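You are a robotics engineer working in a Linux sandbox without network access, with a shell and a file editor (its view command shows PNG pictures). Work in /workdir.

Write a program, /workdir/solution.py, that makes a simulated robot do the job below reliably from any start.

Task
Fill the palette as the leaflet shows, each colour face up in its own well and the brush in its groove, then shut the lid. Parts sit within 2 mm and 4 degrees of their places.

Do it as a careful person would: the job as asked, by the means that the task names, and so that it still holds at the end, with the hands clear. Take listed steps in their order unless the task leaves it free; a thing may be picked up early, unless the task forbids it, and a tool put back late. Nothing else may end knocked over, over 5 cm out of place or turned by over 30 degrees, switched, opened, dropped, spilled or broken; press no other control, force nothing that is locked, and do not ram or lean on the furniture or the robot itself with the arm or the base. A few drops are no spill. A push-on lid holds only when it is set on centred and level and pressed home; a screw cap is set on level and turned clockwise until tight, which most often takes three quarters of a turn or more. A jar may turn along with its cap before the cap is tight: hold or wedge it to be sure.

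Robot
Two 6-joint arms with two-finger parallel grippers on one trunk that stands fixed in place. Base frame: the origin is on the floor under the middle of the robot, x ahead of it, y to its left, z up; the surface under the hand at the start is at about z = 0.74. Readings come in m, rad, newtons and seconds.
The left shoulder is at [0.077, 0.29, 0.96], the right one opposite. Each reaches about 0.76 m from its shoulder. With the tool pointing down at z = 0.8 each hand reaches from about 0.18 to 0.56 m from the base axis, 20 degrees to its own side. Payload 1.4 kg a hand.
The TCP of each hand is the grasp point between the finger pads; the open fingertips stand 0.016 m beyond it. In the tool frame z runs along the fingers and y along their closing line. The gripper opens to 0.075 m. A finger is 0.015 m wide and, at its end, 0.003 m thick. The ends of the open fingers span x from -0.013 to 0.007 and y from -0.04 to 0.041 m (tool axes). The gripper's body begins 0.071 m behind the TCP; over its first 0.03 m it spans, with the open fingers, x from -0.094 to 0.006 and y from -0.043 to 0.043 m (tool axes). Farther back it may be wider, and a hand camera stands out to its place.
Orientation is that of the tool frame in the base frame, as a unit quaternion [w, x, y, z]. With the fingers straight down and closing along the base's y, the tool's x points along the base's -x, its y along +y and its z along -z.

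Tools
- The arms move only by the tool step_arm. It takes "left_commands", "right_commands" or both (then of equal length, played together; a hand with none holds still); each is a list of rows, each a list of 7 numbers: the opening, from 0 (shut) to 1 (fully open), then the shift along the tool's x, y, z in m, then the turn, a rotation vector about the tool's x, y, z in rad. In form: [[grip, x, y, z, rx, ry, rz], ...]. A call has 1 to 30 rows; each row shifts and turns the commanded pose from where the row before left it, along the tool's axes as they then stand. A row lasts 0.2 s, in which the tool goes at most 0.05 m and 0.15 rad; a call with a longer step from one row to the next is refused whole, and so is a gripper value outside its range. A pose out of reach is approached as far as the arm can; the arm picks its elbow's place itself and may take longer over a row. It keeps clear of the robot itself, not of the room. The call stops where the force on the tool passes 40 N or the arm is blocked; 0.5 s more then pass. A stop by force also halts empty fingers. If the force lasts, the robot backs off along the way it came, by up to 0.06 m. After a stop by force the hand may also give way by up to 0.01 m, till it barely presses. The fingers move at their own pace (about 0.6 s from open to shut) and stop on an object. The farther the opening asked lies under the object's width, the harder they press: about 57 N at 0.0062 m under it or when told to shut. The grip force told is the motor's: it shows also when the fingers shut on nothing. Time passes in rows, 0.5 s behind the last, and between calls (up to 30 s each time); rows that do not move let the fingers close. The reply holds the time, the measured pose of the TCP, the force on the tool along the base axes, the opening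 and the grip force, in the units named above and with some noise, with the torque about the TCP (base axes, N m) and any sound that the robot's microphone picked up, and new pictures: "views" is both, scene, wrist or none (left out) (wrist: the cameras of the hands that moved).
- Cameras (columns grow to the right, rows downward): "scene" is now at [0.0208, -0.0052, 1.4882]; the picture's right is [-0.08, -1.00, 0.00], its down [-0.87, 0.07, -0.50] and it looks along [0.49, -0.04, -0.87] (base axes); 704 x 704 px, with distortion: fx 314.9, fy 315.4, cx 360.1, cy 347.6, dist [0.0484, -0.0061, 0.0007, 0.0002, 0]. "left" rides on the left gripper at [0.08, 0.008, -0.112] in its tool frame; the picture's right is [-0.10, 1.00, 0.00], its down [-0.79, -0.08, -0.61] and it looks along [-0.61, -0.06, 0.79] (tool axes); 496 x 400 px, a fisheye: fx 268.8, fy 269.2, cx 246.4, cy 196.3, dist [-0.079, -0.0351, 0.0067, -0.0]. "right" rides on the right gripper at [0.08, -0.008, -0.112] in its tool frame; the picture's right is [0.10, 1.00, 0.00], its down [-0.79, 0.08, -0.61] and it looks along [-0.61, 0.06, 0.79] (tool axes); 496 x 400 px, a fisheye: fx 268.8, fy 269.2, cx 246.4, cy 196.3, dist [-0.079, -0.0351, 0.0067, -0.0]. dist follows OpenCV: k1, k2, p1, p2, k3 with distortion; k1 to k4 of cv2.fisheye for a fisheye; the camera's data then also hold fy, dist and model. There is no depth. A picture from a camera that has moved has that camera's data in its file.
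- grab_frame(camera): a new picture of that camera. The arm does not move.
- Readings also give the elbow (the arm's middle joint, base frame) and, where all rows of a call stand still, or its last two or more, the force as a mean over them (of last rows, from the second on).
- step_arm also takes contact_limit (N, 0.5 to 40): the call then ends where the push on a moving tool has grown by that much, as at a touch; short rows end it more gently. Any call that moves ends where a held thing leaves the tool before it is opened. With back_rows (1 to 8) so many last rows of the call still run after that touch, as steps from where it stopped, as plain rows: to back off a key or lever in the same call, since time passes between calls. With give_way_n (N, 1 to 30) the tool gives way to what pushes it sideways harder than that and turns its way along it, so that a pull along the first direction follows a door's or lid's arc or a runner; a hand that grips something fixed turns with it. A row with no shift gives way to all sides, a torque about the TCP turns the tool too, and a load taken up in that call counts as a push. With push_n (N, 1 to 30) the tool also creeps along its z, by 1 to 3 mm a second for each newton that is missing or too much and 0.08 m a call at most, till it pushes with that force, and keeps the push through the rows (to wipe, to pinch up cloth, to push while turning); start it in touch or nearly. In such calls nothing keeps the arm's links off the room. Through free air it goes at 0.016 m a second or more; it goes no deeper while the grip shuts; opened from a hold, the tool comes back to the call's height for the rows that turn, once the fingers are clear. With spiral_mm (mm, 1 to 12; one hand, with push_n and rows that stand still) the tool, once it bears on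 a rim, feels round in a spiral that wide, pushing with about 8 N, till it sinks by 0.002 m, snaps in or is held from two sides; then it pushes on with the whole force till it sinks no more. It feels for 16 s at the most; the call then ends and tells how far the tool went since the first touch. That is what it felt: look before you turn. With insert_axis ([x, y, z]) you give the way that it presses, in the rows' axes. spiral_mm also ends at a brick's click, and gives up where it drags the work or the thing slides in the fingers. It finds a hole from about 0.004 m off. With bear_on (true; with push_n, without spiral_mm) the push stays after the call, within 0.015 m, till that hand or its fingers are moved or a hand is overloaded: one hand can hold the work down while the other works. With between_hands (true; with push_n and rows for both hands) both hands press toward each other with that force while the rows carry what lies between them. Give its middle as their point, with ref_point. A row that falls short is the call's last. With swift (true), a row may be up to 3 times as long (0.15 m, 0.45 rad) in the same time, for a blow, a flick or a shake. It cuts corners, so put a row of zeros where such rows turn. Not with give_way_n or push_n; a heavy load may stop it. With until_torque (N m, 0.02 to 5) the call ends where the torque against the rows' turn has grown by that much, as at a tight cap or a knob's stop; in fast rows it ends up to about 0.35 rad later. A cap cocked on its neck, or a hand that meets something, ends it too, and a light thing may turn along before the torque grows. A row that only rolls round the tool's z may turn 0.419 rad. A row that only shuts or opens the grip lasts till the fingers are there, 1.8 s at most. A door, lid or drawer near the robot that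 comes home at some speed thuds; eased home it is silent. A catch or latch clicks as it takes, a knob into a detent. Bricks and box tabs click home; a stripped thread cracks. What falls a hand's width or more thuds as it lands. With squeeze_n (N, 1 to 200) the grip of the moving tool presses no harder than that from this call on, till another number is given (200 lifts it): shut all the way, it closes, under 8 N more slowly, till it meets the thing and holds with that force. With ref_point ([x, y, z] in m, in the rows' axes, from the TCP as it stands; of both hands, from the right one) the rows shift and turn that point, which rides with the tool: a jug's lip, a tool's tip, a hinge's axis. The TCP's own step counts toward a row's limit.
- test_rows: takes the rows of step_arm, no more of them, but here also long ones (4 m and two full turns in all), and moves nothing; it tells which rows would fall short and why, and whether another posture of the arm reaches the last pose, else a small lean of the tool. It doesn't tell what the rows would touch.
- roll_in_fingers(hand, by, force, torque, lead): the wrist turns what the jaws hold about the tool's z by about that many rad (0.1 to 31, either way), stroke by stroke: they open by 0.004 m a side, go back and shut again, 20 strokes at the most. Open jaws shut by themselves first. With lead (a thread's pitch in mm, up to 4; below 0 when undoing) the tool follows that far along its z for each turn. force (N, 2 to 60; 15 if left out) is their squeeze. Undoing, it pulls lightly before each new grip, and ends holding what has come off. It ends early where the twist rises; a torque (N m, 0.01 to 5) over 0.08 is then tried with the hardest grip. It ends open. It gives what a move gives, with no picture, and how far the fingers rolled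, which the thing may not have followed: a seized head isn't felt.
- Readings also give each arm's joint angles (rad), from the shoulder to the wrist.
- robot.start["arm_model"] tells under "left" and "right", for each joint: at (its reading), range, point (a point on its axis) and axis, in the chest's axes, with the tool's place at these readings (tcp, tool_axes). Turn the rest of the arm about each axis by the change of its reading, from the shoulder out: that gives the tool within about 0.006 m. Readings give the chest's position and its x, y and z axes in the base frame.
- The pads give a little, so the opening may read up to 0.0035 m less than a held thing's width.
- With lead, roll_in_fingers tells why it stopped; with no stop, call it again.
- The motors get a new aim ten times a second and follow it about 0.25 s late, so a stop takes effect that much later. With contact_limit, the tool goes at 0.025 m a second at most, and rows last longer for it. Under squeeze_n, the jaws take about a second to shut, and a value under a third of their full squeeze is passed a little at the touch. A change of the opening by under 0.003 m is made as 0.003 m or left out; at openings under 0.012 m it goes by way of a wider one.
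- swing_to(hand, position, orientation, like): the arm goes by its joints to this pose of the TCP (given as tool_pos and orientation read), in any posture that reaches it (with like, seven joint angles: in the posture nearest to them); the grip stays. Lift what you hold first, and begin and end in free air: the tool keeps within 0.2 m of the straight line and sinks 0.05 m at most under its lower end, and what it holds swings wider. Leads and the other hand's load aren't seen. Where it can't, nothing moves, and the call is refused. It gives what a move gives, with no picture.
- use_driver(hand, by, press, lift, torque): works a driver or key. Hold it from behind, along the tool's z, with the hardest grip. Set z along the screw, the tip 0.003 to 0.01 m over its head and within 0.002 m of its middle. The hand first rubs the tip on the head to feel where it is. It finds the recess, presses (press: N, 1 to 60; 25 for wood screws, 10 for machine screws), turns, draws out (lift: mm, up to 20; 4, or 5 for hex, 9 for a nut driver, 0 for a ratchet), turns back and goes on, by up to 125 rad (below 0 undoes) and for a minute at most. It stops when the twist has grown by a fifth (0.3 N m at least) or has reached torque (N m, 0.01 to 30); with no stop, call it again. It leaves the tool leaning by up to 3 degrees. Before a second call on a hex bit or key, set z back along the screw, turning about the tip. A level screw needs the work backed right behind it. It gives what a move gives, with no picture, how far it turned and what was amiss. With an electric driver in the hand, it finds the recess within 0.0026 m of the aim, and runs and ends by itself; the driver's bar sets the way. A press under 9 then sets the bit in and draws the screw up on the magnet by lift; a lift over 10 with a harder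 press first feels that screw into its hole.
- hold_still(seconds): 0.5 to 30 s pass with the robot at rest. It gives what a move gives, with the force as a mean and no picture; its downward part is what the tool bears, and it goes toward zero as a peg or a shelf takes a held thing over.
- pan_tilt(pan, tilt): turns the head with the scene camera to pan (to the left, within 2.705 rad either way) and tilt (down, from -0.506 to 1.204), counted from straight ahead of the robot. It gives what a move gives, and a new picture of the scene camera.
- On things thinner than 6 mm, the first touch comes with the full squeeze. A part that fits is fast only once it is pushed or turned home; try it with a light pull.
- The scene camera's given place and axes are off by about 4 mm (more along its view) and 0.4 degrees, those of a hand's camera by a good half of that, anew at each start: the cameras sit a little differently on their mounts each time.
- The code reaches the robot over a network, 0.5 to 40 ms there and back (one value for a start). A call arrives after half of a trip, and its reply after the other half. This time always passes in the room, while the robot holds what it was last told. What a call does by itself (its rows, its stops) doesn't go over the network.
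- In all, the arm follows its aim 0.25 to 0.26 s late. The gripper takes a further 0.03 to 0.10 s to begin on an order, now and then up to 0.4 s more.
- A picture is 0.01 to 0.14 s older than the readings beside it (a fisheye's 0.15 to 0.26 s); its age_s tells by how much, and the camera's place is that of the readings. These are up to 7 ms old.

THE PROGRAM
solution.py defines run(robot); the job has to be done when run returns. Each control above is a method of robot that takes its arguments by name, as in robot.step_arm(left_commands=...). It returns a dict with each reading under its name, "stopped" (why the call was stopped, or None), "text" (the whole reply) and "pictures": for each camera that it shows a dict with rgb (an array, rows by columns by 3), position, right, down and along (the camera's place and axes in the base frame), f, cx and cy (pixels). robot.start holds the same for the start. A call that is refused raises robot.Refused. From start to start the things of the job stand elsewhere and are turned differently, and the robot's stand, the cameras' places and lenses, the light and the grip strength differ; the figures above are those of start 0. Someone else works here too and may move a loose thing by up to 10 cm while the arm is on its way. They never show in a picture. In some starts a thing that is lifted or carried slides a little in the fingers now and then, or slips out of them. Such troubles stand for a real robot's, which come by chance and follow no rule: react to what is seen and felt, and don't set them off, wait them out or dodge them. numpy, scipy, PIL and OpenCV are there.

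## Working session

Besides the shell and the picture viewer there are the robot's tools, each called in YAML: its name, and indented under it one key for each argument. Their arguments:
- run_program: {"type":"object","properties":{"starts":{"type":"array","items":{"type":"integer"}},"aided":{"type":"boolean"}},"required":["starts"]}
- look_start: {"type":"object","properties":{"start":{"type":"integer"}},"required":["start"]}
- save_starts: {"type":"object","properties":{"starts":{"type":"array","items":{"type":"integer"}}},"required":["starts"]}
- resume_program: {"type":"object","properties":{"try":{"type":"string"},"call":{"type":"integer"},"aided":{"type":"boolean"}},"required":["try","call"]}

Start 0 reads:
time_s: 0.0
left_tool_pos: [0.3102, 0.1245, 0.9578]
left_orientation: [0.002, 0.0, 1.0, -0.005]
left_ft_force: [0.3, -0.4, -0.4]
left_ft_torque: [0.02, -0.01, 0.01]
left_opening: 0.075
left_gripper_force: 0.0
left_joint angles: [0.534, 0.264, 0.0, 1.613, 1.257, 1.564, 0.534]
left_elbow: [0.1361, 0.2551, 1.215]
right_tool_pos: [0.3137, -0.12, 0.9575]
right_orientation: [0.007, -0.001, 1.0, 0.001]
right_ft_force: [-0.1, -0.6, -0.4]
right_ft_torque: [0.02, 0.02, -0.01]
right_opening: 0.075
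right_gripper_force: 0.0
right_joint angles: [0.546, 0.279, 0.0, 1.592, 1.255, 1.576, 0.545]
right_elbow: [0.1389, -0.2521, 1.214]
chest position: [-0.0001, 0.0001, 0.96]
chest axes: [[1.0, 0.0, 0.0], [0.0, 1.0, 0.0], [0.0, 0.0, 1.0]]
head pan, tilt: [-0.077, 1.052]
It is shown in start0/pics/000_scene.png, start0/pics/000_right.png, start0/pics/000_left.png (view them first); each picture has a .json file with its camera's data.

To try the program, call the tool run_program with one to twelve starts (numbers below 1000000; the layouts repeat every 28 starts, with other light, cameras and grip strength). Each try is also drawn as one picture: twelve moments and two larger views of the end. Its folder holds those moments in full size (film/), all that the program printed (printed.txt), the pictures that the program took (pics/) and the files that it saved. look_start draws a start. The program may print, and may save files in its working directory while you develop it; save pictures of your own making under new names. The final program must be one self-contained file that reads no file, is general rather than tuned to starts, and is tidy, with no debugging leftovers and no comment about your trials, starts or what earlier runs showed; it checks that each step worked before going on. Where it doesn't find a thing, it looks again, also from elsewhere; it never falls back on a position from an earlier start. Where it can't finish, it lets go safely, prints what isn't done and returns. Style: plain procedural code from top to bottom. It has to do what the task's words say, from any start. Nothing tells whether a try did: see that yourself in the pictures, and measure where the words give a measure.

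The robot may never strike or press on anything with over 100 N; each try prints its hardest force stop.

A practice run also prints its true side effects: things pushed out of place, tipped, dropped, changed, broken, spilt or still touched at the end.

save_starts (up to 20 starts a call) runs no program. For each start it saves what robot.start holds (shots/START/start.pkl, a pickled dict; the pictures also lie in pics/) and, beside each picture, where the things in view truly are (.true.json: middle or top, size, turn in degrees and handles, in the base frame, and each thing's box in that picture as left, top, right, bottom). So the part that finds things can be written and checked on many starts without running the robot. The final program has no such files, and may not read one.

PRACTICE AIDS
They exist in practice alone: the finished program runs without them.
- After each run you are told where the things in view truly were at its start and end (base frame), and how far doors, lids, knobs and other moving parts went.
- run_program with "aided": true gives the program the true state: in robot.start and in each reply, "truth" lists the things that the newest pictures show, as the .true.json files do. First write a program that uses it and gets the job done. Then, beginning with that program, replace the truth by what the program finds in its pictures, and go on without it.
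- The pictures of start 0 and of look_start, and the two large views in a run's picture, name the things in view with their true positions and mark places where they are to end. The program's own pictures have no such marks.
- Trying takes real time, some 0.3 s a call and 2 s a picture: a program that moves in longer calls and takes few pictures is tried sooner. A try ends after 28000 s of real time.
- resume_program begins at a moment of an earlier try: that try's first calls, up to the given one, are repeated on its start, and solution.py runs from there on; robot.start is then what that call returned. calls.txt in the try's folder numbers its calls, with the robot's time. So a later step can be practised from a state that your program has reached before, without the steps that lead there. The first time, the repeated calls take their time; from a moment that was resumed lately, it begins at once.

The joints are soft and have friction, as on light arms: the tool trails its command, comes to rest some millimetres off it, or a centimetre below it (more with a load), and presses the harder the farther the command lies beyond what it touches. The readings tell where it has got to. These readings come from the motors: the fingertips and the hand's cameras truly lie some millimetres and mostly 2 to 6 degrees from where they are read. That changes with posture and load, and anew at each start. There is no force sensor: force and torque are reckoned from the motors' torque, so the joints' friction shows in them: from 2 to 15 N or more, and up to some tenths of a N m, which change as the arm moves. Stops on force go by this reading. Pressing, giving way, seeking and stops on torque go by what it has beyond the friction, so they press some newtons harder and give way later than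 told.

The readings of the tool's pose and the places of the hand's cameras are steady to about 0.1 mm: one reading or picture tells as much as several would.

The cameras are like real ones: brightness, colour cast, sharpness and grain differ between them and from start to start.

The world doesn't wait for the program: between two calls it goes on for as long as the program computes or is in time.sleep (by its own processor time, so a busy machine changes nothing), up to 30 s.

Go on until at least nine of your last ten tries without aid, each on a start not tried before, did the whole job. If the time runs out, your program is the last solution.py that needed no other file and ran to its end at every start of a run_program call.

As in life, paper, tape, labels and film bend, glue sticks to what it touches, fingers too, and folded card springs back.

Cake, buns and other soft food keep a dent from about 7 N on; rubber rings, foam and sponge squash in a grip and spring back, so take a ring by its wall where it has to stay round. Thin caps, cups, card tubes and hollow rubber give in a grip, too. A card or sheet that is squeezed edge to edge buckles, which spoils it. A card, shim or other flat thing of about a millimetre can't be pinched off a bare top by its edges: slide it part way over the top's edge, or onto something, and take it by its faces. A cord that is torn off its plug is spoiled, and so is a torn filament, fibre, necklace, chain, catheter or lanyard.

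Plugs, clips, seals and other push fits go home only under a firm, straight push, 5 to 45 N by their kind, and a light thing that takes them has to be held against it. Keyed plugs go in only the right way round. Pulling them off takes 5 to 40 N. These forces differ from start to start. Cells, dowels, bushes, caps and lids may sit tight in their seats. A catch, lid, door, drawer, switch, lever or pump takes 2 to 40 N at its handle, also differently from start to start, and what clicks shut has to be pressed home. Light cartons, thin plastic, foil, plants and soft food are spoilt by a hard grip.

```bash
cd /workdir; ls -laR . | head -50; for f in start0/pics/*.json; do echo $f; cat $f; echo; done; nproc; free -g; python3 -V; pip list 2>/dev/null
```

```text
.:
total 16
drwxr-xr-x  4 agent agent 4096 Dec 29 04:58 .
drwxr-xr-x 22 root  root  4096 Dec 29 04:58 ..
drwxr-xr-x  2 agent agent 4096 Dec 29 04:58 pics
drwxr-xr-x  3 agent agent 4096 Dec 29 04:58 start0

./pics:
total 8
drwxr-xr-x 2 agent agent 4096 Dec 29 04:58 .
drwxr-xr-x 4 agent agent 4096 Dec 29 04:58 ..

./start0:
total 12
drwxr-xr-x 3 agent agent 4096 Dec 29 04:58 .
drwxr-xr-x 4 agent agent 4096 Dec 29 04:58 ..
drwxr-xr-x 2 agent agent 4096 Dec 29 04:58 pics

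./start0/pics:
total 1312
drwxr-xr-x 2 agent agent   4096 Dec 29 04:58 .
drwxr-xr-x 3 agent agent   4096 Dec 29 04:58 ..
-rw-r--r-- 1 agent agent    272 Jan  1  1970 000_left.json
-rw-r--r-- 1 agent agent 296545 Jan  1  1970 000_left.png
-rw-r--r-- 1 agent agent    270 Jan  1  1970 000_right.json
-rw-r--r-- 1 agent agent 325371 Jan  1  1970 000_right.png
-rw-r--r-- 1 agent agent    276 Jan  1  1970 000_scene.json
-rw-r--r-- 1 agent agent 692968 Jan  1  1970 000_scene.png
start0/pics/000_left.json
{"position": [0.2308, 0.1336, 1.0702], "right": [0.0971, 0.9953, -0.0098], "down": [0.785, -0.0705, 0.6156], "along": [0.6119, -0.0675, -0.788], "f": 268.8, "cx": 246.4, "cy": 196.3, "fy": 269.2, "dist": [-0.079, -0.0351, 0.0067, -0.0], "model": "fisheye", "age_s": 0.243}
start0/pics/000_right.json
{"position": [0.2317, -0.1284, 1.068], "right": [-0.1003, 0.9949, 0.0014], "down": [0.778, 0.0775, 0.6235], "along": [0.6203, 0.0637, -0.7818], "f": 268.8, "cx": 246.4, "cy": 196.3, "fy": 269.2, "dist": [-0.079, -0.0351, 0.0067, -0.0], "model": "fisheye", "age_s": 0.18}
start0/pics/000_scene.json
{"position": [0.0208, -0.0052, 1.4882], "right": [-0.0769, -0.997, 0.0], "down": [-0.8658, 0.0668, -0.4959], "along": [0.4944, -0.0381, -0.8684], "f": 314.9, "cx": 360.1, "cy": 347.6, "fy": 315.4, "dist": [0.0484, -0.0061, 0.0007, 0.0002, 0], "model": "radial", "age_s": 0.05}
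2
               total        used        free      shared  buff/cache   available
Mem:               3           0           3           0           0           3
Swap:              0           0           0
Python 3.13.15
```

View /workdir/start0/pics/000_scene.png

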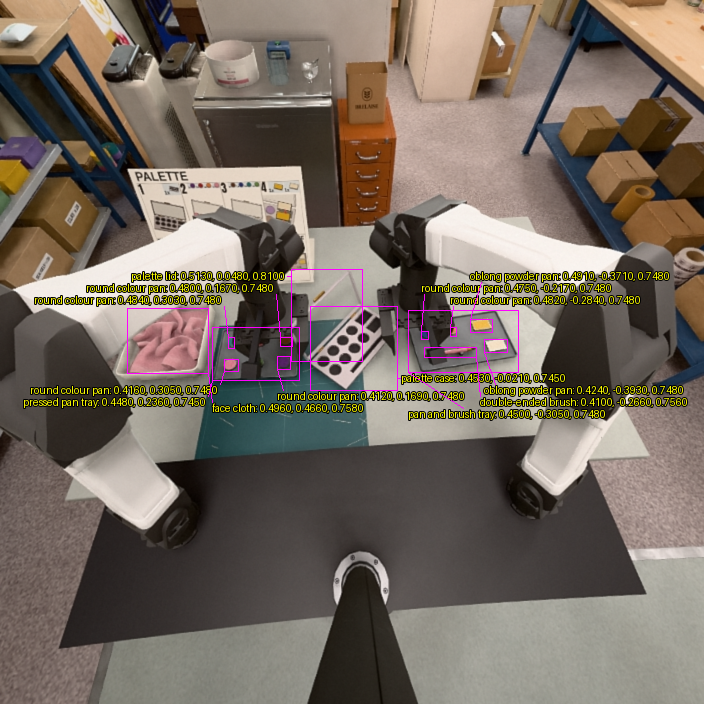

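View /workdir/start0/pics/000_right.png

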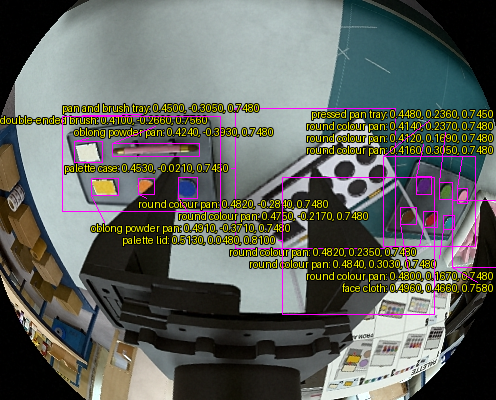

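View /workdir/start0/pics/000_left.png

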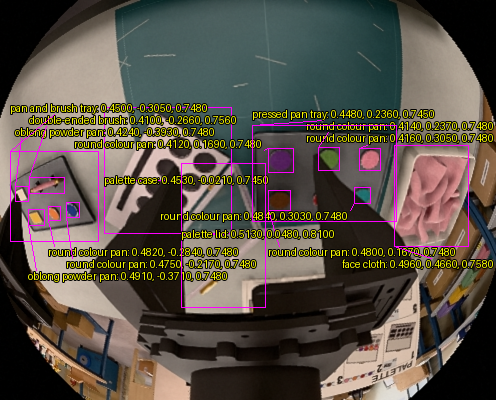

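save_starts:
  starts: [0,1,2,3,4,5,6,7,8,9,10,11,12,13]

```text
shots/0: start.pkl, pics/000_scene.true.json, pics/000_right.true.json, pics/000_left.true.json
shots/1: start.pkl, pics/000_scene.true.json, pics/000_right.true.json, pics/000_left.true.json
shots/2: start.pkl, pics/000_scene.true.json, pics/000_right.true.json, pics/000_left.true.json
shots/3: start.pkl, pics/000_scene.true.json, pics/000_right.true.json, pics/000_left.true.json
shots/4: start.pkl, pics/000_scene.true.json, pics/000_right.true.json, pics/000_left.true.json
shots/5: start.pkl, pics/000_scene.true.json, pics/000_right.true.json, pics/000_left.true.json
shots/6: start.pkl, pics/000_scene.true.json, pics/000_right.true.json, pics/000_left.true.json
shots/7: start.pkl, pics/000_scene.true.json, pics/000_right.true.json, pics/000_left.true.json
shots/8: start.pkl, pics/000_scene.true.json, pics/000_right.true.json, pics/000_left.true.json
shots/9: start.pkl, pics/000_scene.true.json, pics/000_right.true.json, pics/000_left.true.json
shots/10: start.pkl, pics/000_scene.true.json, pics/000_right.true.json, pics/000_left.true.json
shots/11: start.pkl, pics/000_scene.true.json, pics/000_right.true.json, pics/000_left.true.json
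shots/12: start.pkl, pics/000_scene.true.json, pics/000_right.true.json, pics/000_left.true.json
shots/13: start.pkl, pics/000_scene.true.json, pics/000_right.true.json, pics/000_left.true.json
```

```bash
cd /workdir; ls -R shots | head -40; python3 -c "
import numpy, scipy, PIL, cv2; print(numpy.__version__, scipy.__version__, PIL.__version__, cv2.__version__)"; python3 -c "import matplotlib" ; python3 -c "import sklearn"; python3 -c "import torch"; which gcc
```

```text
shots:
0
1
10
11
12
13
2
3
4
5
6
7
8
9

shots/0:
pics
start.pkl

shots/0/pics:
000_left.json
000_left.png
000_left.true.json
000_right.json
000_right.png
000_right.true.json
000_scene.json
000_scene.png
000_scene.true.json

shots/1:
pics
start.pkl

shots/1/pics:
000_left.json
000_left.png
000_left.true.json
000_right.json
2.3.5 1.16.1 12.3.0 4.12.0Traceback (most recent call last):
  File "<string>", line 1, in <module>
    import matplotlib
ModuleNotFoundError: No module named 'matplotlib'
Traceback (most recent call last):
  File "<string>", line 1, in <module>
    import sklearn
ModuleNotFoundError: No module named 'sklearn'
Traceback (most recent call last):
  File "<string>", line 1, in <module>
    import torch
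ModuleNotFoundError: No module named 'torch'
which: no gcc in (/usr/local/sbin:/usr/local/bin:/usr/sbin:/usr/bin:/sbin:/bin)
```

```bash
cd /workdir; cat shots/0/pics/000_scene.true.json; echo; python3 -c "
import pickle
d=pickle.load(open('shots/0/start.pkl','rb'))
for k,v in d.items():
    if k=='pictures':
        for c,p in v.items(): print(c,{a:(b if a!='rgb' else b.shape) for a,b in p.items()})
    else: print(k,repr(v))
"
```

```text
{"time_s": 0.0, "things": [{"name": "palette case", "centre": [0.453, -0.021, 0.745], "size": [0.232, 0.12, 0.011], "yaw": -41.0, "tilt": 0, "foot_top_z": [0.74, 0.751], "box": [310, 306, 397, 390]}, {"name": "round colour pan", "centre": [0.416, 0.305, 0.748], "size": [0.032, 0.032, 0.008], "yaw": -92.0, "tilt": 0, "foot_top_z": [0.744, 0.751], "box": [224, 359, 238, 371]}, {"name": "round colour pan", "centre": [0.482, -0.284, 0.748], "size": [0.032, 0.032, 0.008], "yaw": -84.0, "tilt": 0, "foot_top_z": [0.744, 0.751], "box": [450, 327, 456, 336]}, {"name": "round colour pan", "centre": [0.482, 0.235, 0.748], "size": [0.032, 0.032, 0.008], "yaw": -92.0, "tilt": 0, "foot_top_z": [0.744, 0.751]}, {"name": "round colour pan", "centre": [0.412, 0.169, 0.748], "size": [0.032, 0.032, 0.008], "yaw": -92.0, "tilt": 0, "foot_top_z": [0.744, 0.751], "box": [277, 356, 290, 369]}, {"name": "round colour pan", "centre": [0.414, 0.237, 0.748], "size": [0.032, 0.032, 0.008], "yaw": -92.0, "tilt": 0, "foot_top_z": [0.744, 0.751]}, {"name": "round colour pan", "centre": [0.484, 0.303, 0.748], "size": [0.032, 0.032, 0.008], "yaw": -92.0, "tilt": 0, "foot_top_z": [0.744, 0.751], "box": [228, 337, 234, 348]}, {"name": "round colour pan", "centre": [0.475, -0.217, 0.748], "size": [0.032, 0.032, 0.008], "yaw": -84.0, "tilt": 0, "foot_top_z": [0.744, 0.751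], "box": [421, 331, 428, 339]}, {"name": "round colour pan", "centre": [0.48, 0.167, 0.748], "size": [0.032, 0.032, 0.008], "yaw": -92.0, "tilt": 0, "foot_top_z": [0.744, 0.751], "box": [280, 337, 292, 346]}, {"name": "oblong powder pan", "centre": [0.424, -0.393, 0.748], "size": [0.048, 0.03, 0.008], "yaw": -84.0, "tilt": 0, "foot_top_z": [0.744, 0.751], "box": [484, 339, 507, 352]}, {"name": "oblong powder pan", "centre": [0.491, -0.371, 0.748], "size": [0.048, 0.03, 0.008], "yaw": -84.0, "tilt": 0, "foot_top_z": [0.744, 0.751], "box": [470, 319, 492, 332]}, {"name": "double-ended brush", "centre": [0.41, -0.266, 0.756], "size": [0.14, 0.01, 0.01], "yaw": -84.0, "tilt": 15, "foot_top_z": [0.75, 0.762], "box": [424, 347, 476, 357]}, {"name": "palette lid", "centre": [0.513, 0.048, 0.81], "handles": [[0.526, 0.063, 0.868]], "moves": "turns", "axis": [-0.75, 0.66, 0.0], "pivot": [0.495, 0.027, 0.751], "now": 108.7, "shut_open": [0.0, 108.0], "box": [291, 269, 362, 361]}, {"name": "pressed pan tray", "centre": [0.448, 0.236, 0.745], "size": [0.21, 0.15, 0.011], "yaw": -92.0, "tilt": 0, "foot_top_z": [0.74, 0.751], "box": [212, 327, 299, 380]}, {"name": "pan and brush tray", "centre": [0.45, -0.305, 0.748], "size": [0.26, 0.15, 0.016], "yaw": -84.0, "tilt": 0, "foot_top_z": [0.74, 0.756], "box": [408, 310, 518, 372]}, {"name": "face cloth", "centre": [0.496, 0.466, 0.758], "corners": [[0.594, 0.554, 0.756], [0.405, 0.555, 0.747], [0.396, 0.403, 0.747], [0.594, 0.376, 0.751]], "top_z": 0.788, "own_corners": [[0.594, 0.554, 0.756], [0.405, 0.555, 0.747], [0.396, 0.403, 0.747], [0.594, 0.376, 0.751]], "lies_open": 0.39, "box": [127, 308, 208, 373]}]}
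stopped None
text 'time_s: 0.0\nleft_tool_pos: [0.3102, 0.1245, 0.9578]\nleft_orientation: [0.002, 0.0, 1.0, -0.005]\nleft_ft_force: [0.3, -0.4, -0.4]\nleft_ft_torque: [0.02, -0.01, 0.01]\nleft_opening: 0.075\nleft_gripper_force: 0.0\nleft_joint angles: [0.534, 0.264, 0.0, 1.613, 1.257, 1.564, 0.534]\nleft_elbow: [0.1361, 0.2551, 1.215]\nright_tool_pos: [0.3137, -0.12, 0.9575]\nright_orientation: [0.007, -0.001, 1.0, 0.001]\nright_ft_force: [-0.1, -0.6, -0.4]\nright_ft_torque: [0.02, 0.02, -0.01]\nright_opening: 0.075\nright_gripper_force: 0.0\nright_joint angles: [0.546, 0.279, 0.0, 1.592, 1.255, 1.576, 0.545]\nright_elbow: [0.1389, -0.2521, 1.214]\nchest position: [-0.0001, 0.0001, 0.96]\nchest axes: [[1.0, 0.0, 0.0], [0.0, 1.0, 0.0], [0.0, 0.0, 1.0]]\nhead pan, tilt: [-0.077, 1.052]'
time_s 0.0
left_tool_pos [0.3102, 0.1245, 0.9578]
left_orientation [0.002, 0.0, 1.0, -0.005]
left_ft_force [0.3, -0.4, -0.4]
left_ft_torque [0.02, -0.01, 0.01]
left_opening 0.075
left_gripper_force 0.0
left_joint angles [0.534, 0.264, 0.0, 1.613, 1.257, 1.564, 0.534]
left_elbow [0.1361, 0.2551, 1.215]
right_tool_pos [0.3137, -0.12, 0.9575]
right_orientation [0.007, -0.001, 1.0, 0.001]
right_ft_force [-0.1, -0.6, -0.4]
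right_ft_torque [0.02, 0.02, -0.01]
right_opening 0.075
right_gripper_force 0.0
right_joint angles [0.546, 0.279, 0.0, 1.592, 1.255, 1.576, 0.545]
right_elbow [0.1389, -0.2521, 1.214]
chest position [-0.0001, 0.0001, 0.96]
chest axes [[1.0, 0.0, 0.0], [0.0, 1.0, 0.0], [0.0, 0.0, 1.0]]
head pan, tilt [-0.077, 1.052]
scene {'position': array([ 0.0208, -0.0052,  1.4882]), 'right': array([-0.0769, -0.997 ,  0.    ]), 'down': array([-0.8658,  0.0668, -0.4959]), 'along': array([ 0.4944, -0.0381, -0.8684]), 'f': 314.9, 'cx': 360.1, 'cy': 347.6, 'fy': 315.4, 'dist': array([ 0.0484, -0.0061,  0.0007,  0.0002,  0.    ]), 'model': 'radial', 'age_s': 0.05, 'rgb': (704, 704, 3)}
right {'position': array([ 0.2317, -0.1284,  1.068 ]), 'right': array([-0.1003,  0.9949,  0.0014]), 'down': array([0.778 , 0.0775, 0.6235]), 'along': array([ 0.6203,  0.0637, -0.7818]), 'f': 268.8, 'cx': 246.4, 'cy': 196.3, 'fy': 269.2, 'dist': array([-0.079 , -0.0351,  0.0067, -0.    ]), 'model': 'fisheye', 'age_s': 0.18, 'rgb': (400, 496, 3)}
left {'position': array([0.2308, 0.1336, 1.0702]), 'right': array([ 0.0971,  0.9953, -0.0098]), 'down': array([ 0.785 , -0.0705,  0.6156]), 'along': array([ 0.6119, -0.0675, -0.788 ]), 'f': 268.8, 'cx': 246.4, 'cy': 196.3, 'fy': 269.2, 'dist': array([-0.079 , -0.0351,  0.0067, -0.    ]), 'model': 'fisheye', 'age_s': 0.243, 'rgb': (400, 496, 3)}
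arm_model {'left': {'at': [0.53494, 0.26337, 0.0, 1.61268, 1.25681, 1.56399, 0.53459], 'range': [[-2.58309, 3.01942], [-1.53589, 2.05949], [0.0, 0.0], [0.03491, 3.05433], [-1.53589, 1.53589], [0.03491, 3.10669], [-2.05949, 2.05949]], 'point': [[0.06, 0.3, -0.0409], [0.0772, 0.2898, 0.0], [0.0772, 0.2898, 0.0], [0.1363, 0.2548, 0.2549], [0.3529, 0.1264, 0.2385], [0.3874, 0.106, 0.1648], [0.3536, 0.1258, 0.1292]], 'axis': [[0.0, 0.0, -1.0], [0.5097, 0.8603, 0.0], [0.0, 0.0, 0.0], [0.5097, 0.8603, 0.0], [0.5097, 0.8603, 0.0], [0.8603, -0.5097, 0.0087], [-0.004, 0.0103, 0.9999]], 'slides': [False, False, False, False, False, False, False], 'tcp': [0.3101, 0.1244, -0.002], 'tool_axes': [[-1.0, 0.0002, -0.004], [0.0003, 0.9999, -0.0103], [0.004, -0.0103, -0.9999]]}, 'right': {'at': [0.54681, 0.27978, 0.0, 1.59226, 1.25559, 1.57621, 0.54472], 'range': [[-2.58309, 3.01942], [-1.53589, 2.05949], [0.0, 0.0], [0.03491, 3.05433], [-1.53589, 1.53589], [0.03491, 3.10669], [-2.05949, 2.05949]], 'point': [[0.06, -0.3, -0.0409], [0.0771, -0.2896, 0.0], [0.0771, -0.2896, 0.0], [0.1394, -0.2517, 0.2537], [0.3544, -0.1208, 0.2383], [0.3891, -0.0997, 0.1649], [0.3558, -0.1202, 0.129]], 'axis': [[0.0, 0.0, 1.0], [-0.5199, 0.8542, 0.0], [0.0, 0.0, 0.0], [-0.5199, 0.8542, 0.0], [-0.5199, 0.8542, 0.0], [-0.8541, -0.5199, -0.0139], [0.0147, 0.0026, -0.9999]], 'slides': [False, False, False, False, False, False, False], 'tcp': [0.3138, -0.1199, -0.0026], 'tool_axes': [[-0.9999, -0.002, -0.0147], [-0.0021, 1.0, 0.0026], [0.0147, 0.0026, -0.9999]]}}
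```

save_starts:
  starts: [14,15,16,17,18,19,20,21,22,23,24,25,26,27]

```text
shots/14: start.pkl, pics/000_scene.true.json, pics/000_right.true.json, pics/000_left.true.json
shots/15: start.pkl, pics/000_scene.true.json, pics/000_right.true.json, pics/000_left.true.json
shots/16: start.pkl, pics/000_scene.true.json, pics/000_right.true.json, pics/000_left.true.json
shots/17: start.pkl, pics/000_scene.true.json, pics/000_right.true.json, pics/000_left.true.json
shots/18: start.pkl, pics/000_scene.true.json, pics/000_right.true.json, pics/000_left.true.json
shots/19: start.pkl, pics/000_scene.true.json, pics/000_right.true.json, pics/000_left.true.json
shots/20: start.pkl, pics/000_scene.true.json, pics/000_right.true.json, pics/000_left.true.json
shots/21: start.pkl, pics/000_scene.true.json, pics/000_right.true.json, pics/000_left.true.json
shots/22: start.pkl, pics/000_scene.true.json, pics/000_right.true.json, pics/000_left.true.json
shots/23: start.pkl, pics/000_scene.true.json, pics/000_right.true.json, pics/000_left.true.json
shots/24: start.pkl, pics/000_scene.true.json, pics/000_right.true.json, pics/000_left.true.json
shots/25: start.pkl, pics/000_scene.true.json, pics/000_right.true.json, pics/000_left.true.json
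shots/26: start.pkl, pics/000_scene.true.json, pics/000_right.true.json, pics/000_left.true.json
shots/27: start.pkl, pics/000_scene.true.json, pics/000_right.true.json, pics/000_left.true.json
```

look_start:
  start: 1

```text
time_s: 0.0
left_tool_pos: [0.3105, 0.1223, 0.9569]
left_orientation: [0.0, -0.001, 1.0, -0.003]
left_ft_force: [-0.1, -0.2, 0.6]
left_ft_torque: [0.01, -0.04, 0.0]
left_opening: 0.0751
left_gripper_force: 0.1
left_joint angles: [0.539, 0.274, 0.0, 1.604, 1.26, 1.566, 0.541]
left_elbow: [0.1378, 0.2529, 1.214]
right_tool_pos: [0.3165, -0.1093, 0.9562]
right_orientation: [0.004, -0.001, 1.0, -0.001]
right_ft_force: [0.4, -0.2, -0.8]
right_ft_torque: [-0.01, 0.02, -0.01]
right_opening: 0.0751
right_gripper_force: 0.1
right_joint angles: [0.567, 0.319, 0.0, 1.546, 1.271, 1.576, 0.565]
right_elbow: [0.147, -0.2451, 1.2109]
chest position: [0.0001, -0.0, 0.9598]
chest axes: [[1.0, 0.0, 0.0], [0.0, 1.0, 0.0], [0.0, 0.0, 1.0]]
head pan, tilt: [-0.113, 1.052]
pictures: runs/003_start1/pics/000_scene.png, runs/003_start1/pics/000_right.png, runs/003_start1/pics/000_left.png
```

```bash
cd /workdir; mkdir -p dev view; cat > dev/mont.py <<'E'
import cv2, numpy as np, sys
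def mont(ims, cols, path=None, labels=None):
    h=max(i.shape[0] for i in ims); w=max(i.shape[1] for i in ims)
    rows=(len(ims)+cols-1)//cols
    out=np.zeros((rows*h,cols*w,3),np.uint8)
    for k,i in enumerate(ims):
        if i.ndim==2: i=cv2.cvtColor(i,cv2.COLOR_GRAY2BGR)
        y,x=(k//cols)*h,(k%cols)*w
        out[y:y+i.shape[0],x:x+i.shape[1]]=i
        if labels: cv2.putText(out,str(labels[k]),(x+3,y+15),0,0.5,(0,255,255),1)
    if path: cv2.imwrite(path,out)
    return out
E
python3 - <<'E'
import sys; sys.path.insert(0,'dev')
from mont import *
for g in range(2):
    ims=[cv2.imread(f'shots/{s}/pics/000_scene.png')[130:480,60:660] for s in range(g*14,g*14+14)]
    mont(ims,3,f'view/m{g}.png',list(range(g*14,g*14+14)))
import json
for s in range(28):
    t=json.load(open(f'shots/{s}/pics/000_scene.true.json'))['things']
    print(s)
    from collections import Counter
    print('  ',Counter(x['name'] for x in t))
    for x in t:
        if x['name'] in('palette case','pressed pan tray','pan and brush tray','double-ended brush'): print('    ',x['name'],x['centre'],x['size'],x['yaw'],x['tilt'])
        if x['name']=='palette lid': print('    ',x['now'],x['shut_open'],x['pivot'],x['handles'])
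E
```

```text
0
   Counter({'round colour pan': 8, 'oblong powder pan': 2, 'palette case': 1, 'double-ended brush': 1, 'palette lid': 1, 'pressed pan tray': 1, 'pan and brush tray': 1, 'face cloth': 1})
     palette case [0.453, -0.021, 0.745] [0.232, 0.12, 0.011] -41.0 0
     double-ended brush [0.41, -0.266, 0.756] [0.14, 0.01, 0.01] -84.0 15
     108.7 [0.0, 108.0] [0.495, 0.027, 0.751] [[0.526, 0.063, 0.868]]
     pressed pan tray [0.448, 0.236, 0.745] [0.21, 0.15, 0.011] -92.0 0
     pan and brush tray [0.45, -0.305, 0.748] [0.26, 0.15, 0.016] -84.0 0
1
   Counter({'round colour pan': 8, 'oblong powder pan': 2, 'palette case': 1, 'double-ended brush': 1, 'pressed pan tray': 1, 'palette lid': 1, 'pan and brush tray': 1, 'face cloth': 1})
     palette case [0.466, -0.015, 0.745] [0.232, 0.12, 0.011] -85.0 0
     double-ended brush [0.427, -0.267, 0.756] [0.14, 0.01, 0.01] -90.0 15
     pressed pan tray [0.454, 0.23, 0.745] [0.21, 0.15, 0.011] -88.0 0
     108.4 [0.0, 108.0] [0.529, -0.01, 0.751] [[0.576, -0.006, 0.868]]
     pan and brush tray [0.463, -0.31, 0.748] [0.26, 0.15, 0.016] -90.0 0
2
   Counter({'round colour pan': 8, 'oblong powder pan': 2, 'palette case': 1, 'double-ended brush': 1, 'palette lid': 1, 'pressed pan tray': 1, 'pan and brush tray': 1, 'face cloth': 1})
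     palette case [0.478, 0.01, 0.745] [0.232, 0.12, 0.011] -3.0 0
     double-ended brush [0.48, -0.259, 0.756] [0.14, 0.01, 0.01] -98.0 15
     108.7 [0.0, 108.0] [0.481, 0.073, 0.751] [[0.483, 0.121, 0.868]]
     pressed pan tray [0.501, 0.205, 0.745] [0.21, 0.15, 0.011] -83.0 0
     pan and brush tray [0.51, -0.306, 0.748] [0.26, 0.15, 0.016] -98.0 0
3
   Counter({'round colour pan': 8, 'oblong powder pan': 2, 'palette case': 1, 'double-ended brush': 1, 'face cloth': 1, 'face cloth tray': 1, 'pan and brush tray': 1, 'pressed pan tray': 1})
     palette case [0.489, 0.101, 0.745] [0.232, 0.12, 0.011] 22.0 0
     double-ended brush [0.475, -0.118, 0.756] [0.14, 0.01, 0.01] -86.0 15
     pan and brush tray [0.514, -0.158, 0.748] [0.26, 0.15, 0.016] -86.0 0
     pressed pan tray [0.505, 0.373, 0.745] [0.21, 0.15, 0.011] -88.0 0
4
   Counter({'round colour pan': 8, 'oblong powder pan': 2, 'palette case': 1, 'double-ended brush': 1, 'face cloth': 1, 'face cloth tray': 1, 'pan and brush tray': 1, 'palette lid': 1})
     palette case [0.549, -0.081, 0.745] [0.232, 0.12, 0.011] -82.0 0
     double-ended brush [0.484, -0.312, 0.756] [0.14, 0.01, 0.01] -90.0 15
     pan and brush tray [0.52, -0.355, 0.748] [0.26, 0.15, 0.016] -90.0 0
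     108.7 [0.0, 108.0] [0.611, -0.072, 0.751] [[0.658, -0.065, 0.868]]
5
   Counter({'round colour pan': 8, 'oblong powder pan': 2, 'palette case': 1, 'double-ended brush': 1, 'palette lid': 1, 'face cloth': 1, 'face cloth tray': 1, 'pressed pan tray': 1})
     palette case [0.416, -0.126, 0.745] [0.232, 0.12, 0.011] -142.0 0
     double-ended brush [0.436, -0.372, 0.756] [0.14, 0.01, 0.01] -90.0 15
     108.7 [0.0, 108.0] [0.455, -0.176, 0.751] [[0.484, -0.214, 0.868]]
     pressed pan tray [0.471, 0.137, 0.745] [0.21, 0.15, 0.011] -93.0 0
6
   Counter({'round colour pan': 8, 'oblong powder pan': 2, 'palette case': 1, 'double-ended brush': 1, 'face cloth': 1, 'face cloth tray': 1, 'pan and brush tray': 1, 'pressed pan tray': 1})
     palette case [0.451, 0.071, 0.745] [0.232, 0.12, 0.011] -78.0 0
     double-ended brush [0.423, -0.174, 0.756] [0.14, 0.01, 0.01] -86.0 15
     pan and brush tray [0.461, -0.215, 0.748] [0.26, 0.15, 0.016] -86.0 0
     pressed pan tray [0.452, 0.319, 0.745] [0.21, 0.15, 0.011] -89.0 0
7
   Counter({'round colour pan': 8, 'oblong powder pan': 2, 'palette case': 1, 'double-ended brush': 1, 'pressed pan tray': 1, 'palette lid': 1, 'pan and brush tray': 1, 'face cloth': 1})
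     palette case [0.482, -0.014, 0.745] [0.232, 0.12, 0.011] -85.0 0
     double-ended brush [0.42, -0.287, 0.756] [0.14, 0.01, 0.01] -85.0 15
     pressed pan tray [0.457, 0.244, 0.745] [0.21, 0.15, 0.011] -86.0 0
     108.4 [0.0, 108.0] [0.545, -0.009, 0.751] [[0.592, -0.005, 0.868]]
     pan and brush tray [0.46, -0.327, 0.748] [0.26, 0.15, 0.016] -85.0 0
8
   Counter({'round colour pan': 8, 'oblong powder pan': 2, 'palette case': 1, 'double-ended brush': 1, 'palette lid': 1, 'pressed pan tray': 1, 'pan and brush tray': 1, 'face cloth': 1})
     palette case [0.466, 0.033, 0.745] [0.232, 0.12, 0.011] -17.0 0
     double-ended brush [0.428, -0.18, 0.756] [0.14, 0.01, 0.01] -86.0 15
     108.7 [0.0, 108.0] [0.484, 0.093, 0.751] [[0.498, 0.139, 0.868]]
     pressed pan tray [0.448, 0.332, 0.745] [0.21, 0.15, 0.011] -86.0 0
     pan and brush tray [0.467, -0.221, 0.748] [0.26, 0.15, 0.016] -86.0 0
9
   Counter({'round colour pan': 8, 'oblong powder pan': 2, 'palette case': 1, 'double-ended brush': 1, 'palette lid': 1, 'face cloth': 1, 'face cloth tray': 1, 'pan and brush tray': 1})
     palette case [0.523, -0.091, 0.745] [0.232, 0.12, 0.011] -143.0 0
     double-ended brush [0.433, -0.325, 0.756] [0.14, 0.01, 0.01] -89.0 15
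     108.7 [0.0, 108.0] [0.561, -0.141, 0.751] [[0.59, -0.179, 0.868]]
     pan and brush tray [0.469, -0.367, 0.748] [0.26, 0.15, 0.016] -89.0 0
10
   Counter({'round colour pan': 8, 'oblong powder pan': 2, 'palette case': 1, 'double-ended brush': 1, 'palette lid': 1, 'pressed pan tray': 1, 'pan and brush tray': 1, 'face cloth': 1})
     palette case [0.478, 0.019, 0.745] [0.232, 0.12, 0.011] 1.0 0
     double-ended brush [0.477, -0.217, 0.756] [0.14, 0.01, 0.01] -88.0 15
     108.7 [0.0, 108.0] [0.477, 0.082, 0.751] [[0.476, 0.13, 0.868]]
     pressed pan tray [0.503, 0.287, 0.745] [0.21, 0.15, 0.011] -88.0 0
     pan and brush tray [0.514, -0.259, 0.748] [0.26, 0.15, 0.016] -88.0 0
11
   Counter({'round colour pan': 8, 'oblong powder pan': 2, 'palette case': 1, 'double-ended brush': 1, 'pan and brush tray': 1, 'face cloth': 1, 'face cloth tray': 1, 'pressed pan tray': 1})
     palette case [0.541, 0.064, 0.745] [0.232, 0.12, 0.011] -41.0 0
     double-ended brush [0.434, -0.162, 0.756] [0.14, 0.01, 0.01] -90.0 15
     pan and brush tray [0.47, -0.205, 0.748] [0.26, 0.15, 0.016] -90.0 0
     pressed pan tray [0.458, 0.343, 0.745] [0.21, 0.15, 0.011] -95.0 0
12
   Counter({'round colour pan': 8, 'oblong powder pan': 2, 'palette case': 1, 'double-ended brush': 1, 'palette lid': 1, 'face cloth': 1, 'pan and brush tray': 1, 'face cloth tray': 1})
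     palette case [0.511, -0.012, 0.745] [0.232, 0.12, 0.011] -23.0 0
     double-ended brush [0.434, -0.262, 0.756] [0.14, 0.01, 0.01] -90.0 15
     108.7 [0.0, 108.0] [0.536, 0.045, 0.751] [[0.555, 0.09, 0.868]]
     pan and brush tray [0.47, -0.305, 0.748] [0.26, 0.15, 0.016] -90.0 0
13
   Counter({'round colour pan': 8, 'oblong powder pan': 2, 'palette case': 1, 'double-ended brush': 1, 'face cloth': 1, 'face cloth tray': 1, 'pan and brush tray': 1, 'pressed pan tray': 1})
     palette case [0.587, -0.06, 0.745] [0.232, 0.12, 0.011] 176.0 0
     double-ended brush [0.465, -0.322, 0.756] [0.14, 0.01, 0.01] -85.0 15
     pan and brush tray [0.505, -0.361, 0.748] [0.26, 0.15, 0.016] -85.0 0
     pressed pan tray [0.511, 0.178, 0.745] [0.21, 0.15, 0.011] -93.0 0
14
   Counter({'round colour pan': 8, 'oblong powder pan': 2, 'palette case': 1, 'double-ended brush': 1, 'palette lid': 1, 'pressed pan tray': 1, 'pan and brush tray': 1, 'face cloth': 1})
     palette case [0.449, -0.025, 0.745] [0.232, 0.12, 0.011] -115.0 0
     double-ended brush [0.434, -0.262, 0.756] [0.14, 0.01, 0.01] -90.0 15
     108.7 [0.0, 108.0] [0.507, -0.052, 0.751] [[0.55, -0.072, 0.868]]
     pressed pan tray [0.47, 0.23, 0.745] [0.21, 0.15, 0.011] -90.0 0
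     pan and brush tray [0.47, -0.305, 0.748] [0.26, 0.15, 0.016] -90.0 0
15
   Counter({'round colour pan': 8, 'oblong powder pan': 2, 'palette case': 1, 'double-ended brush': 1, 'palette lid': 1, 'face cloth': 1, 'face cloth tray': 1, 'pressed pan tray': 1})
     palette case [0.446, -0.165, 0.745] [0.232, 0.12, 0.011] -170.0 0
     double-ended brush [0.44, -0.363, 0.756] [0.14, 0.01, 0.01] -92.0 15
     108.7 [0.0, 108.0] [0.457, -0.227, 0.751] [[0.466, -0.275, 0.868]]
     pressed pan tray [0.453, 0.14, 0.745] [0.21, 0.15, 0.011] -99.0 0
16
   Counter({'round colour pan': 8, 'oblong powder pan': 2, 'palette case': 1, 'double-ended brush': 1, 'palette lid': 1, 'pressed pan tray': 1, 'pan and brush tray': 1, 'face cloth': 1})
     palette case [0.428, 0.06, 0.745] [0.232, 0.12, 0.011] 9.0 0
     double-ended brush [0.417, -0.163, 0.756] [0.14, 0.01, 0.01] -83.0 15
     108.7 [0.0, 108.0] [0.419, 0.122, 0.751] [[0.411, 0.17, 0.868]]
     pressed pan tray [0.47, 0.322, 0.745] [0.21, 0.15, 0.011] -88.0 0
     pan and brush tray [0.459, -0.201, 0.748] [0.26, 0.15, 0.016] -83.0 0
17
   Counter({'round colour pan': 8, 'oblong powder pan': 2, 'palette case': 1, 'double-ended brush': 1, 'palette lid': 1, 'face cloth': 1, 'face cloth tray': 1, 'pan and brush tray': 1})
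     palette case [0.5, -0.115, 0.745] [0.232, 0.12, 0.011] 173.0 0
     double-ended brush [0.463, -0.307, 0.756] [0.14, 0.01, 0.01] -89.0 15
     108.7 [0.0, 108.0] [0.492, -0.177, 0.751] [[0.486, -0.225, 0.868]]
     pan and brush tray [0.5, -0.349, 0.748] [0.26, 0.15, 0.016] -89.0 0
18
   Counter({'round colour pan': 8, 'oblong powder pan': 2, 'palette case': 1, 'double-ended brush': 1, 'palette lid': 1, 'pan and brush tray': 1, 'face cloth': 1, 'face cloth tray': 1})
     palette case [0.471, -0.069, 0.745] [0.232, 0.12, 0.011] -138.0 0
     double-ended brush [0.434, -0.312, 0.756] [0.14, 0.01, 0.01] -90.0 15
     108.7 [0.0, 108.0] [0.513, -0.116, 0.751] [[0.544, -0.152, 0.868]]
     pan and brush tray [0.47, -0.355, 0.748] [0.26, 0.15, 0.016] -90.0 0
19
   Counter({'round colour pan': 8, 'oblong powder pan': 2, 'palette case': 1, 'double-ended brush': 1, 'face cloth': 1, 'face cloth tray': 1, 'pan and brush tray': 1, 'pressed pan tray': 1})
     palette case [0.501, 0.029, 0.745] [0.232, 0.12, 0.011] -131.0 0
     double-ended brush [0.468, -0.225, 0.756] [0.14, 0.01, 0.01] -88.0 15
     pan and brush tray [0.506, -0.267, 0.748] [0.26, 0.15, 0.016] -88.0 0
     pressed pan tray [0.516, 0.283, 0.745] [0.21, 0.15, 0.011] -86.0 0
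20
   Counter({'round colour pan': 8, 'oblong powder pan': 2, 'palette case': 1, 'double-ended brush': 1, 'pressed pan tray': 1, 'palette lid': 1, 'pan and brush tray': 1, 'face cloth': 1})
     palette case [0.418, -0.029, 0.745] [0.232, 0.12, 0.011] -99.0 0
     double-ended brush [0.422, -0.271, 0.756] [0.14, 0.01, 0.01] -92.0 15
     pressed pan tray [0.454, 0.233, 0.745] [0.21, 0.15, 0.011] -85.0 0
     108.7 [0.0, 108.0] [0.48, -0.039, 0.751] [[0.528, -0.046, 0.868]]
     pan and brush tray [0.456, -0.315, 0.748] [0.26, 0.15, 0.016] -92.0 0
21
   Counter({'round colour pan': 8, 'oblong powder pan': 2, 'palette case': 1, 'double-ended brush': 1, 'pressed pan tray': 1, 'palette lid': 1, 'face cloth': 1, 'pan and brush tray': 1})
     palette case [0.515, 0.046, 0.745] [0.232, 0.12, 0.011] -24.0 0
     double-ended brush [0.423, -0.176, 0.756] [0.14, 0.01, 0.01] -94.0 15
     pressed pan tray [0.471, 0.321, 0.745] [0.21, 0.15, 0.011] -89.0 0
     108.7 [0.0, 108.0] [0.54, 0.104, 0.751] [[0.56, 0.148, 0.868]]
     pan and brush tray [0.456, -0.222, 0.748] [0.26, 0.15, 0.016] -94.0 0
22
   Counter({'round colour pan': 8, 'oblong powder pan': 2, 'palette case': 1, 'double-ended brush': 1, 'palette lid': 1, 'pan and brush tray': 1, 'face cloth': 1, 'face cloth tray': 1})
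     palette case [0.503, -0.009, 0.745] [0.232, 0.12, 0.011] -14.0 0
     double-ended brush [0.473, -0.212, 0.756] [0.14, 0.01, 0.01] -88.0 15
     108.7 [0.0, 108.0] [0.519, 0.052, 0.751] [[0.531, 0.098, 0.868]]
     pan and brush tray [0.511, -0.254, 0.748] [0.26, 0.15, 0.016] -88.0 0
23
   Counter({'round colour pan': 8, 'oblong powder pan': 2, 'palette case': 1, 'double-ended brush': 1, 'pressed pan tray': 1, 'palette lid': 1, 'pan and brush tray': 1, 'face cloth': 1})
     palette case [0.461, -0.022, 0.745] [0.232, 0.12, 0.011] -60.0 0
     double-ended brush [0.434, -0.262, 0.756] [0.14, 0.01, 0.01] -90.0 15
     pressed pan tray [0.47, 0.23, 0.745] [0.21, 0.15, 0.011] -90.0 0
     108.7 [0.0, 108.0] [0.516, 0.01, 0.751] [[0.558, 0.034, 0.868]]
     pan and brush tray [0.47, -0.305, 0.748] [0.26, 0.15, 0.016] -90.0 0
24
   Counter({'round colour pan': 8, 'oblong powder pan': 2, 'palette case': 1, 'double-ended brush': 1, 'palette lid': 1, 'pressed pan tray': 1, 'pan and brush tray': 1, 'palette leaflet': 1})
     palette case [0.454, 0.056, 0.745] [0.232, 0.12, 0.011] -13.0 0
     double-ended brush [0.409, -0.176, 0.756] [0.14, 0.01, 0.01] -80.0 15
     108.7 [0.0, 108.0] [0.469, 0.117, 0.751] [[0.48, 0.164, 0.868]]
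     pressed pan tray [0.46, 0.329, 0.745] [0.21, 0.15, 0.011] -100.0 0
     pan and brush tray [0.452, -0.213, 0.748] [0.26, 0.15, 0.016] -80.0 0
25
   Counter({'round colour pan': 8, 'oblong powder pan': 2, 'palette case': 1, 'double-ended brush': 1, 'face cloth': 1, 'face cloth tray': 1, 'pressed pan tray': 1, 'pan and brush tray': 1})
     palette case [0.536, -0.03, 0.745] [0.232, 0.12, 0.011] -60.0 0
     double-ended brush [0.421, -0.269, 0.756] [0.14, 0.01, 0.01] -93.0 15
     pressed pan tray [0.47, 0.23, 0.745] [0.21, 0.15, 0.011] -90.0 0
     pan and brush tray [0.455, -0.314, 0.748] [0.26, 0.15, 0.016] -93.0 0
26
   Counter({'round colour pan': 8, 'oblong powder pan': 2, 'palette case': 1, 'double-ended brush': 1, 'face cloth': 1, 'face cloth tray': 1, 'palette lid': 1, 'pan and brush tray': 1})
     palette case [0.543, -0.121, 0.745] [0.232, 0.12, 0.011] -104.0 0
     double-ended brush [0.457, -0.379, 0.756] [0.14, 0.01, 0.01] -83.0 15
     108.4 [0.0, 108.0] [0.605, -0.136, 0.751] [[0.651, -0.147, 0.868]]
     pan and brush tray [0.499, -0.417, 0.748] [0.26, 0.15, 0.016] -83.0 0
27
   Counter({'round colour pan': 8, 'oblong powder pan': 2, 'palette case': 1, 'double-ended brush': 1, 'palette lid': 1, 'pressed pan tray': 1, 'pan and brush tray': 1, 'face cloth': 1})
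     palette case [0.412, 0.043, 0.745] [0.232, 0.12, 0.011] -15.0 0
     double-ended brush [0.408, -0.167, 0.756] [0.14, 0.01, 0.01] -84.0 15
     108.7 [0.0, 108.0] [0.428, 0.104, 0.751] [[0.441, 0.15, 0.868]]
     pressed pan tray [0.458, 0.342, 0.745] [0.21, 0.15, 0.011] -87.0 0
     pan and brush tray [0.448, -0.205, 0.748] [0.26, 0.15, 0.016] -84.0 0
```

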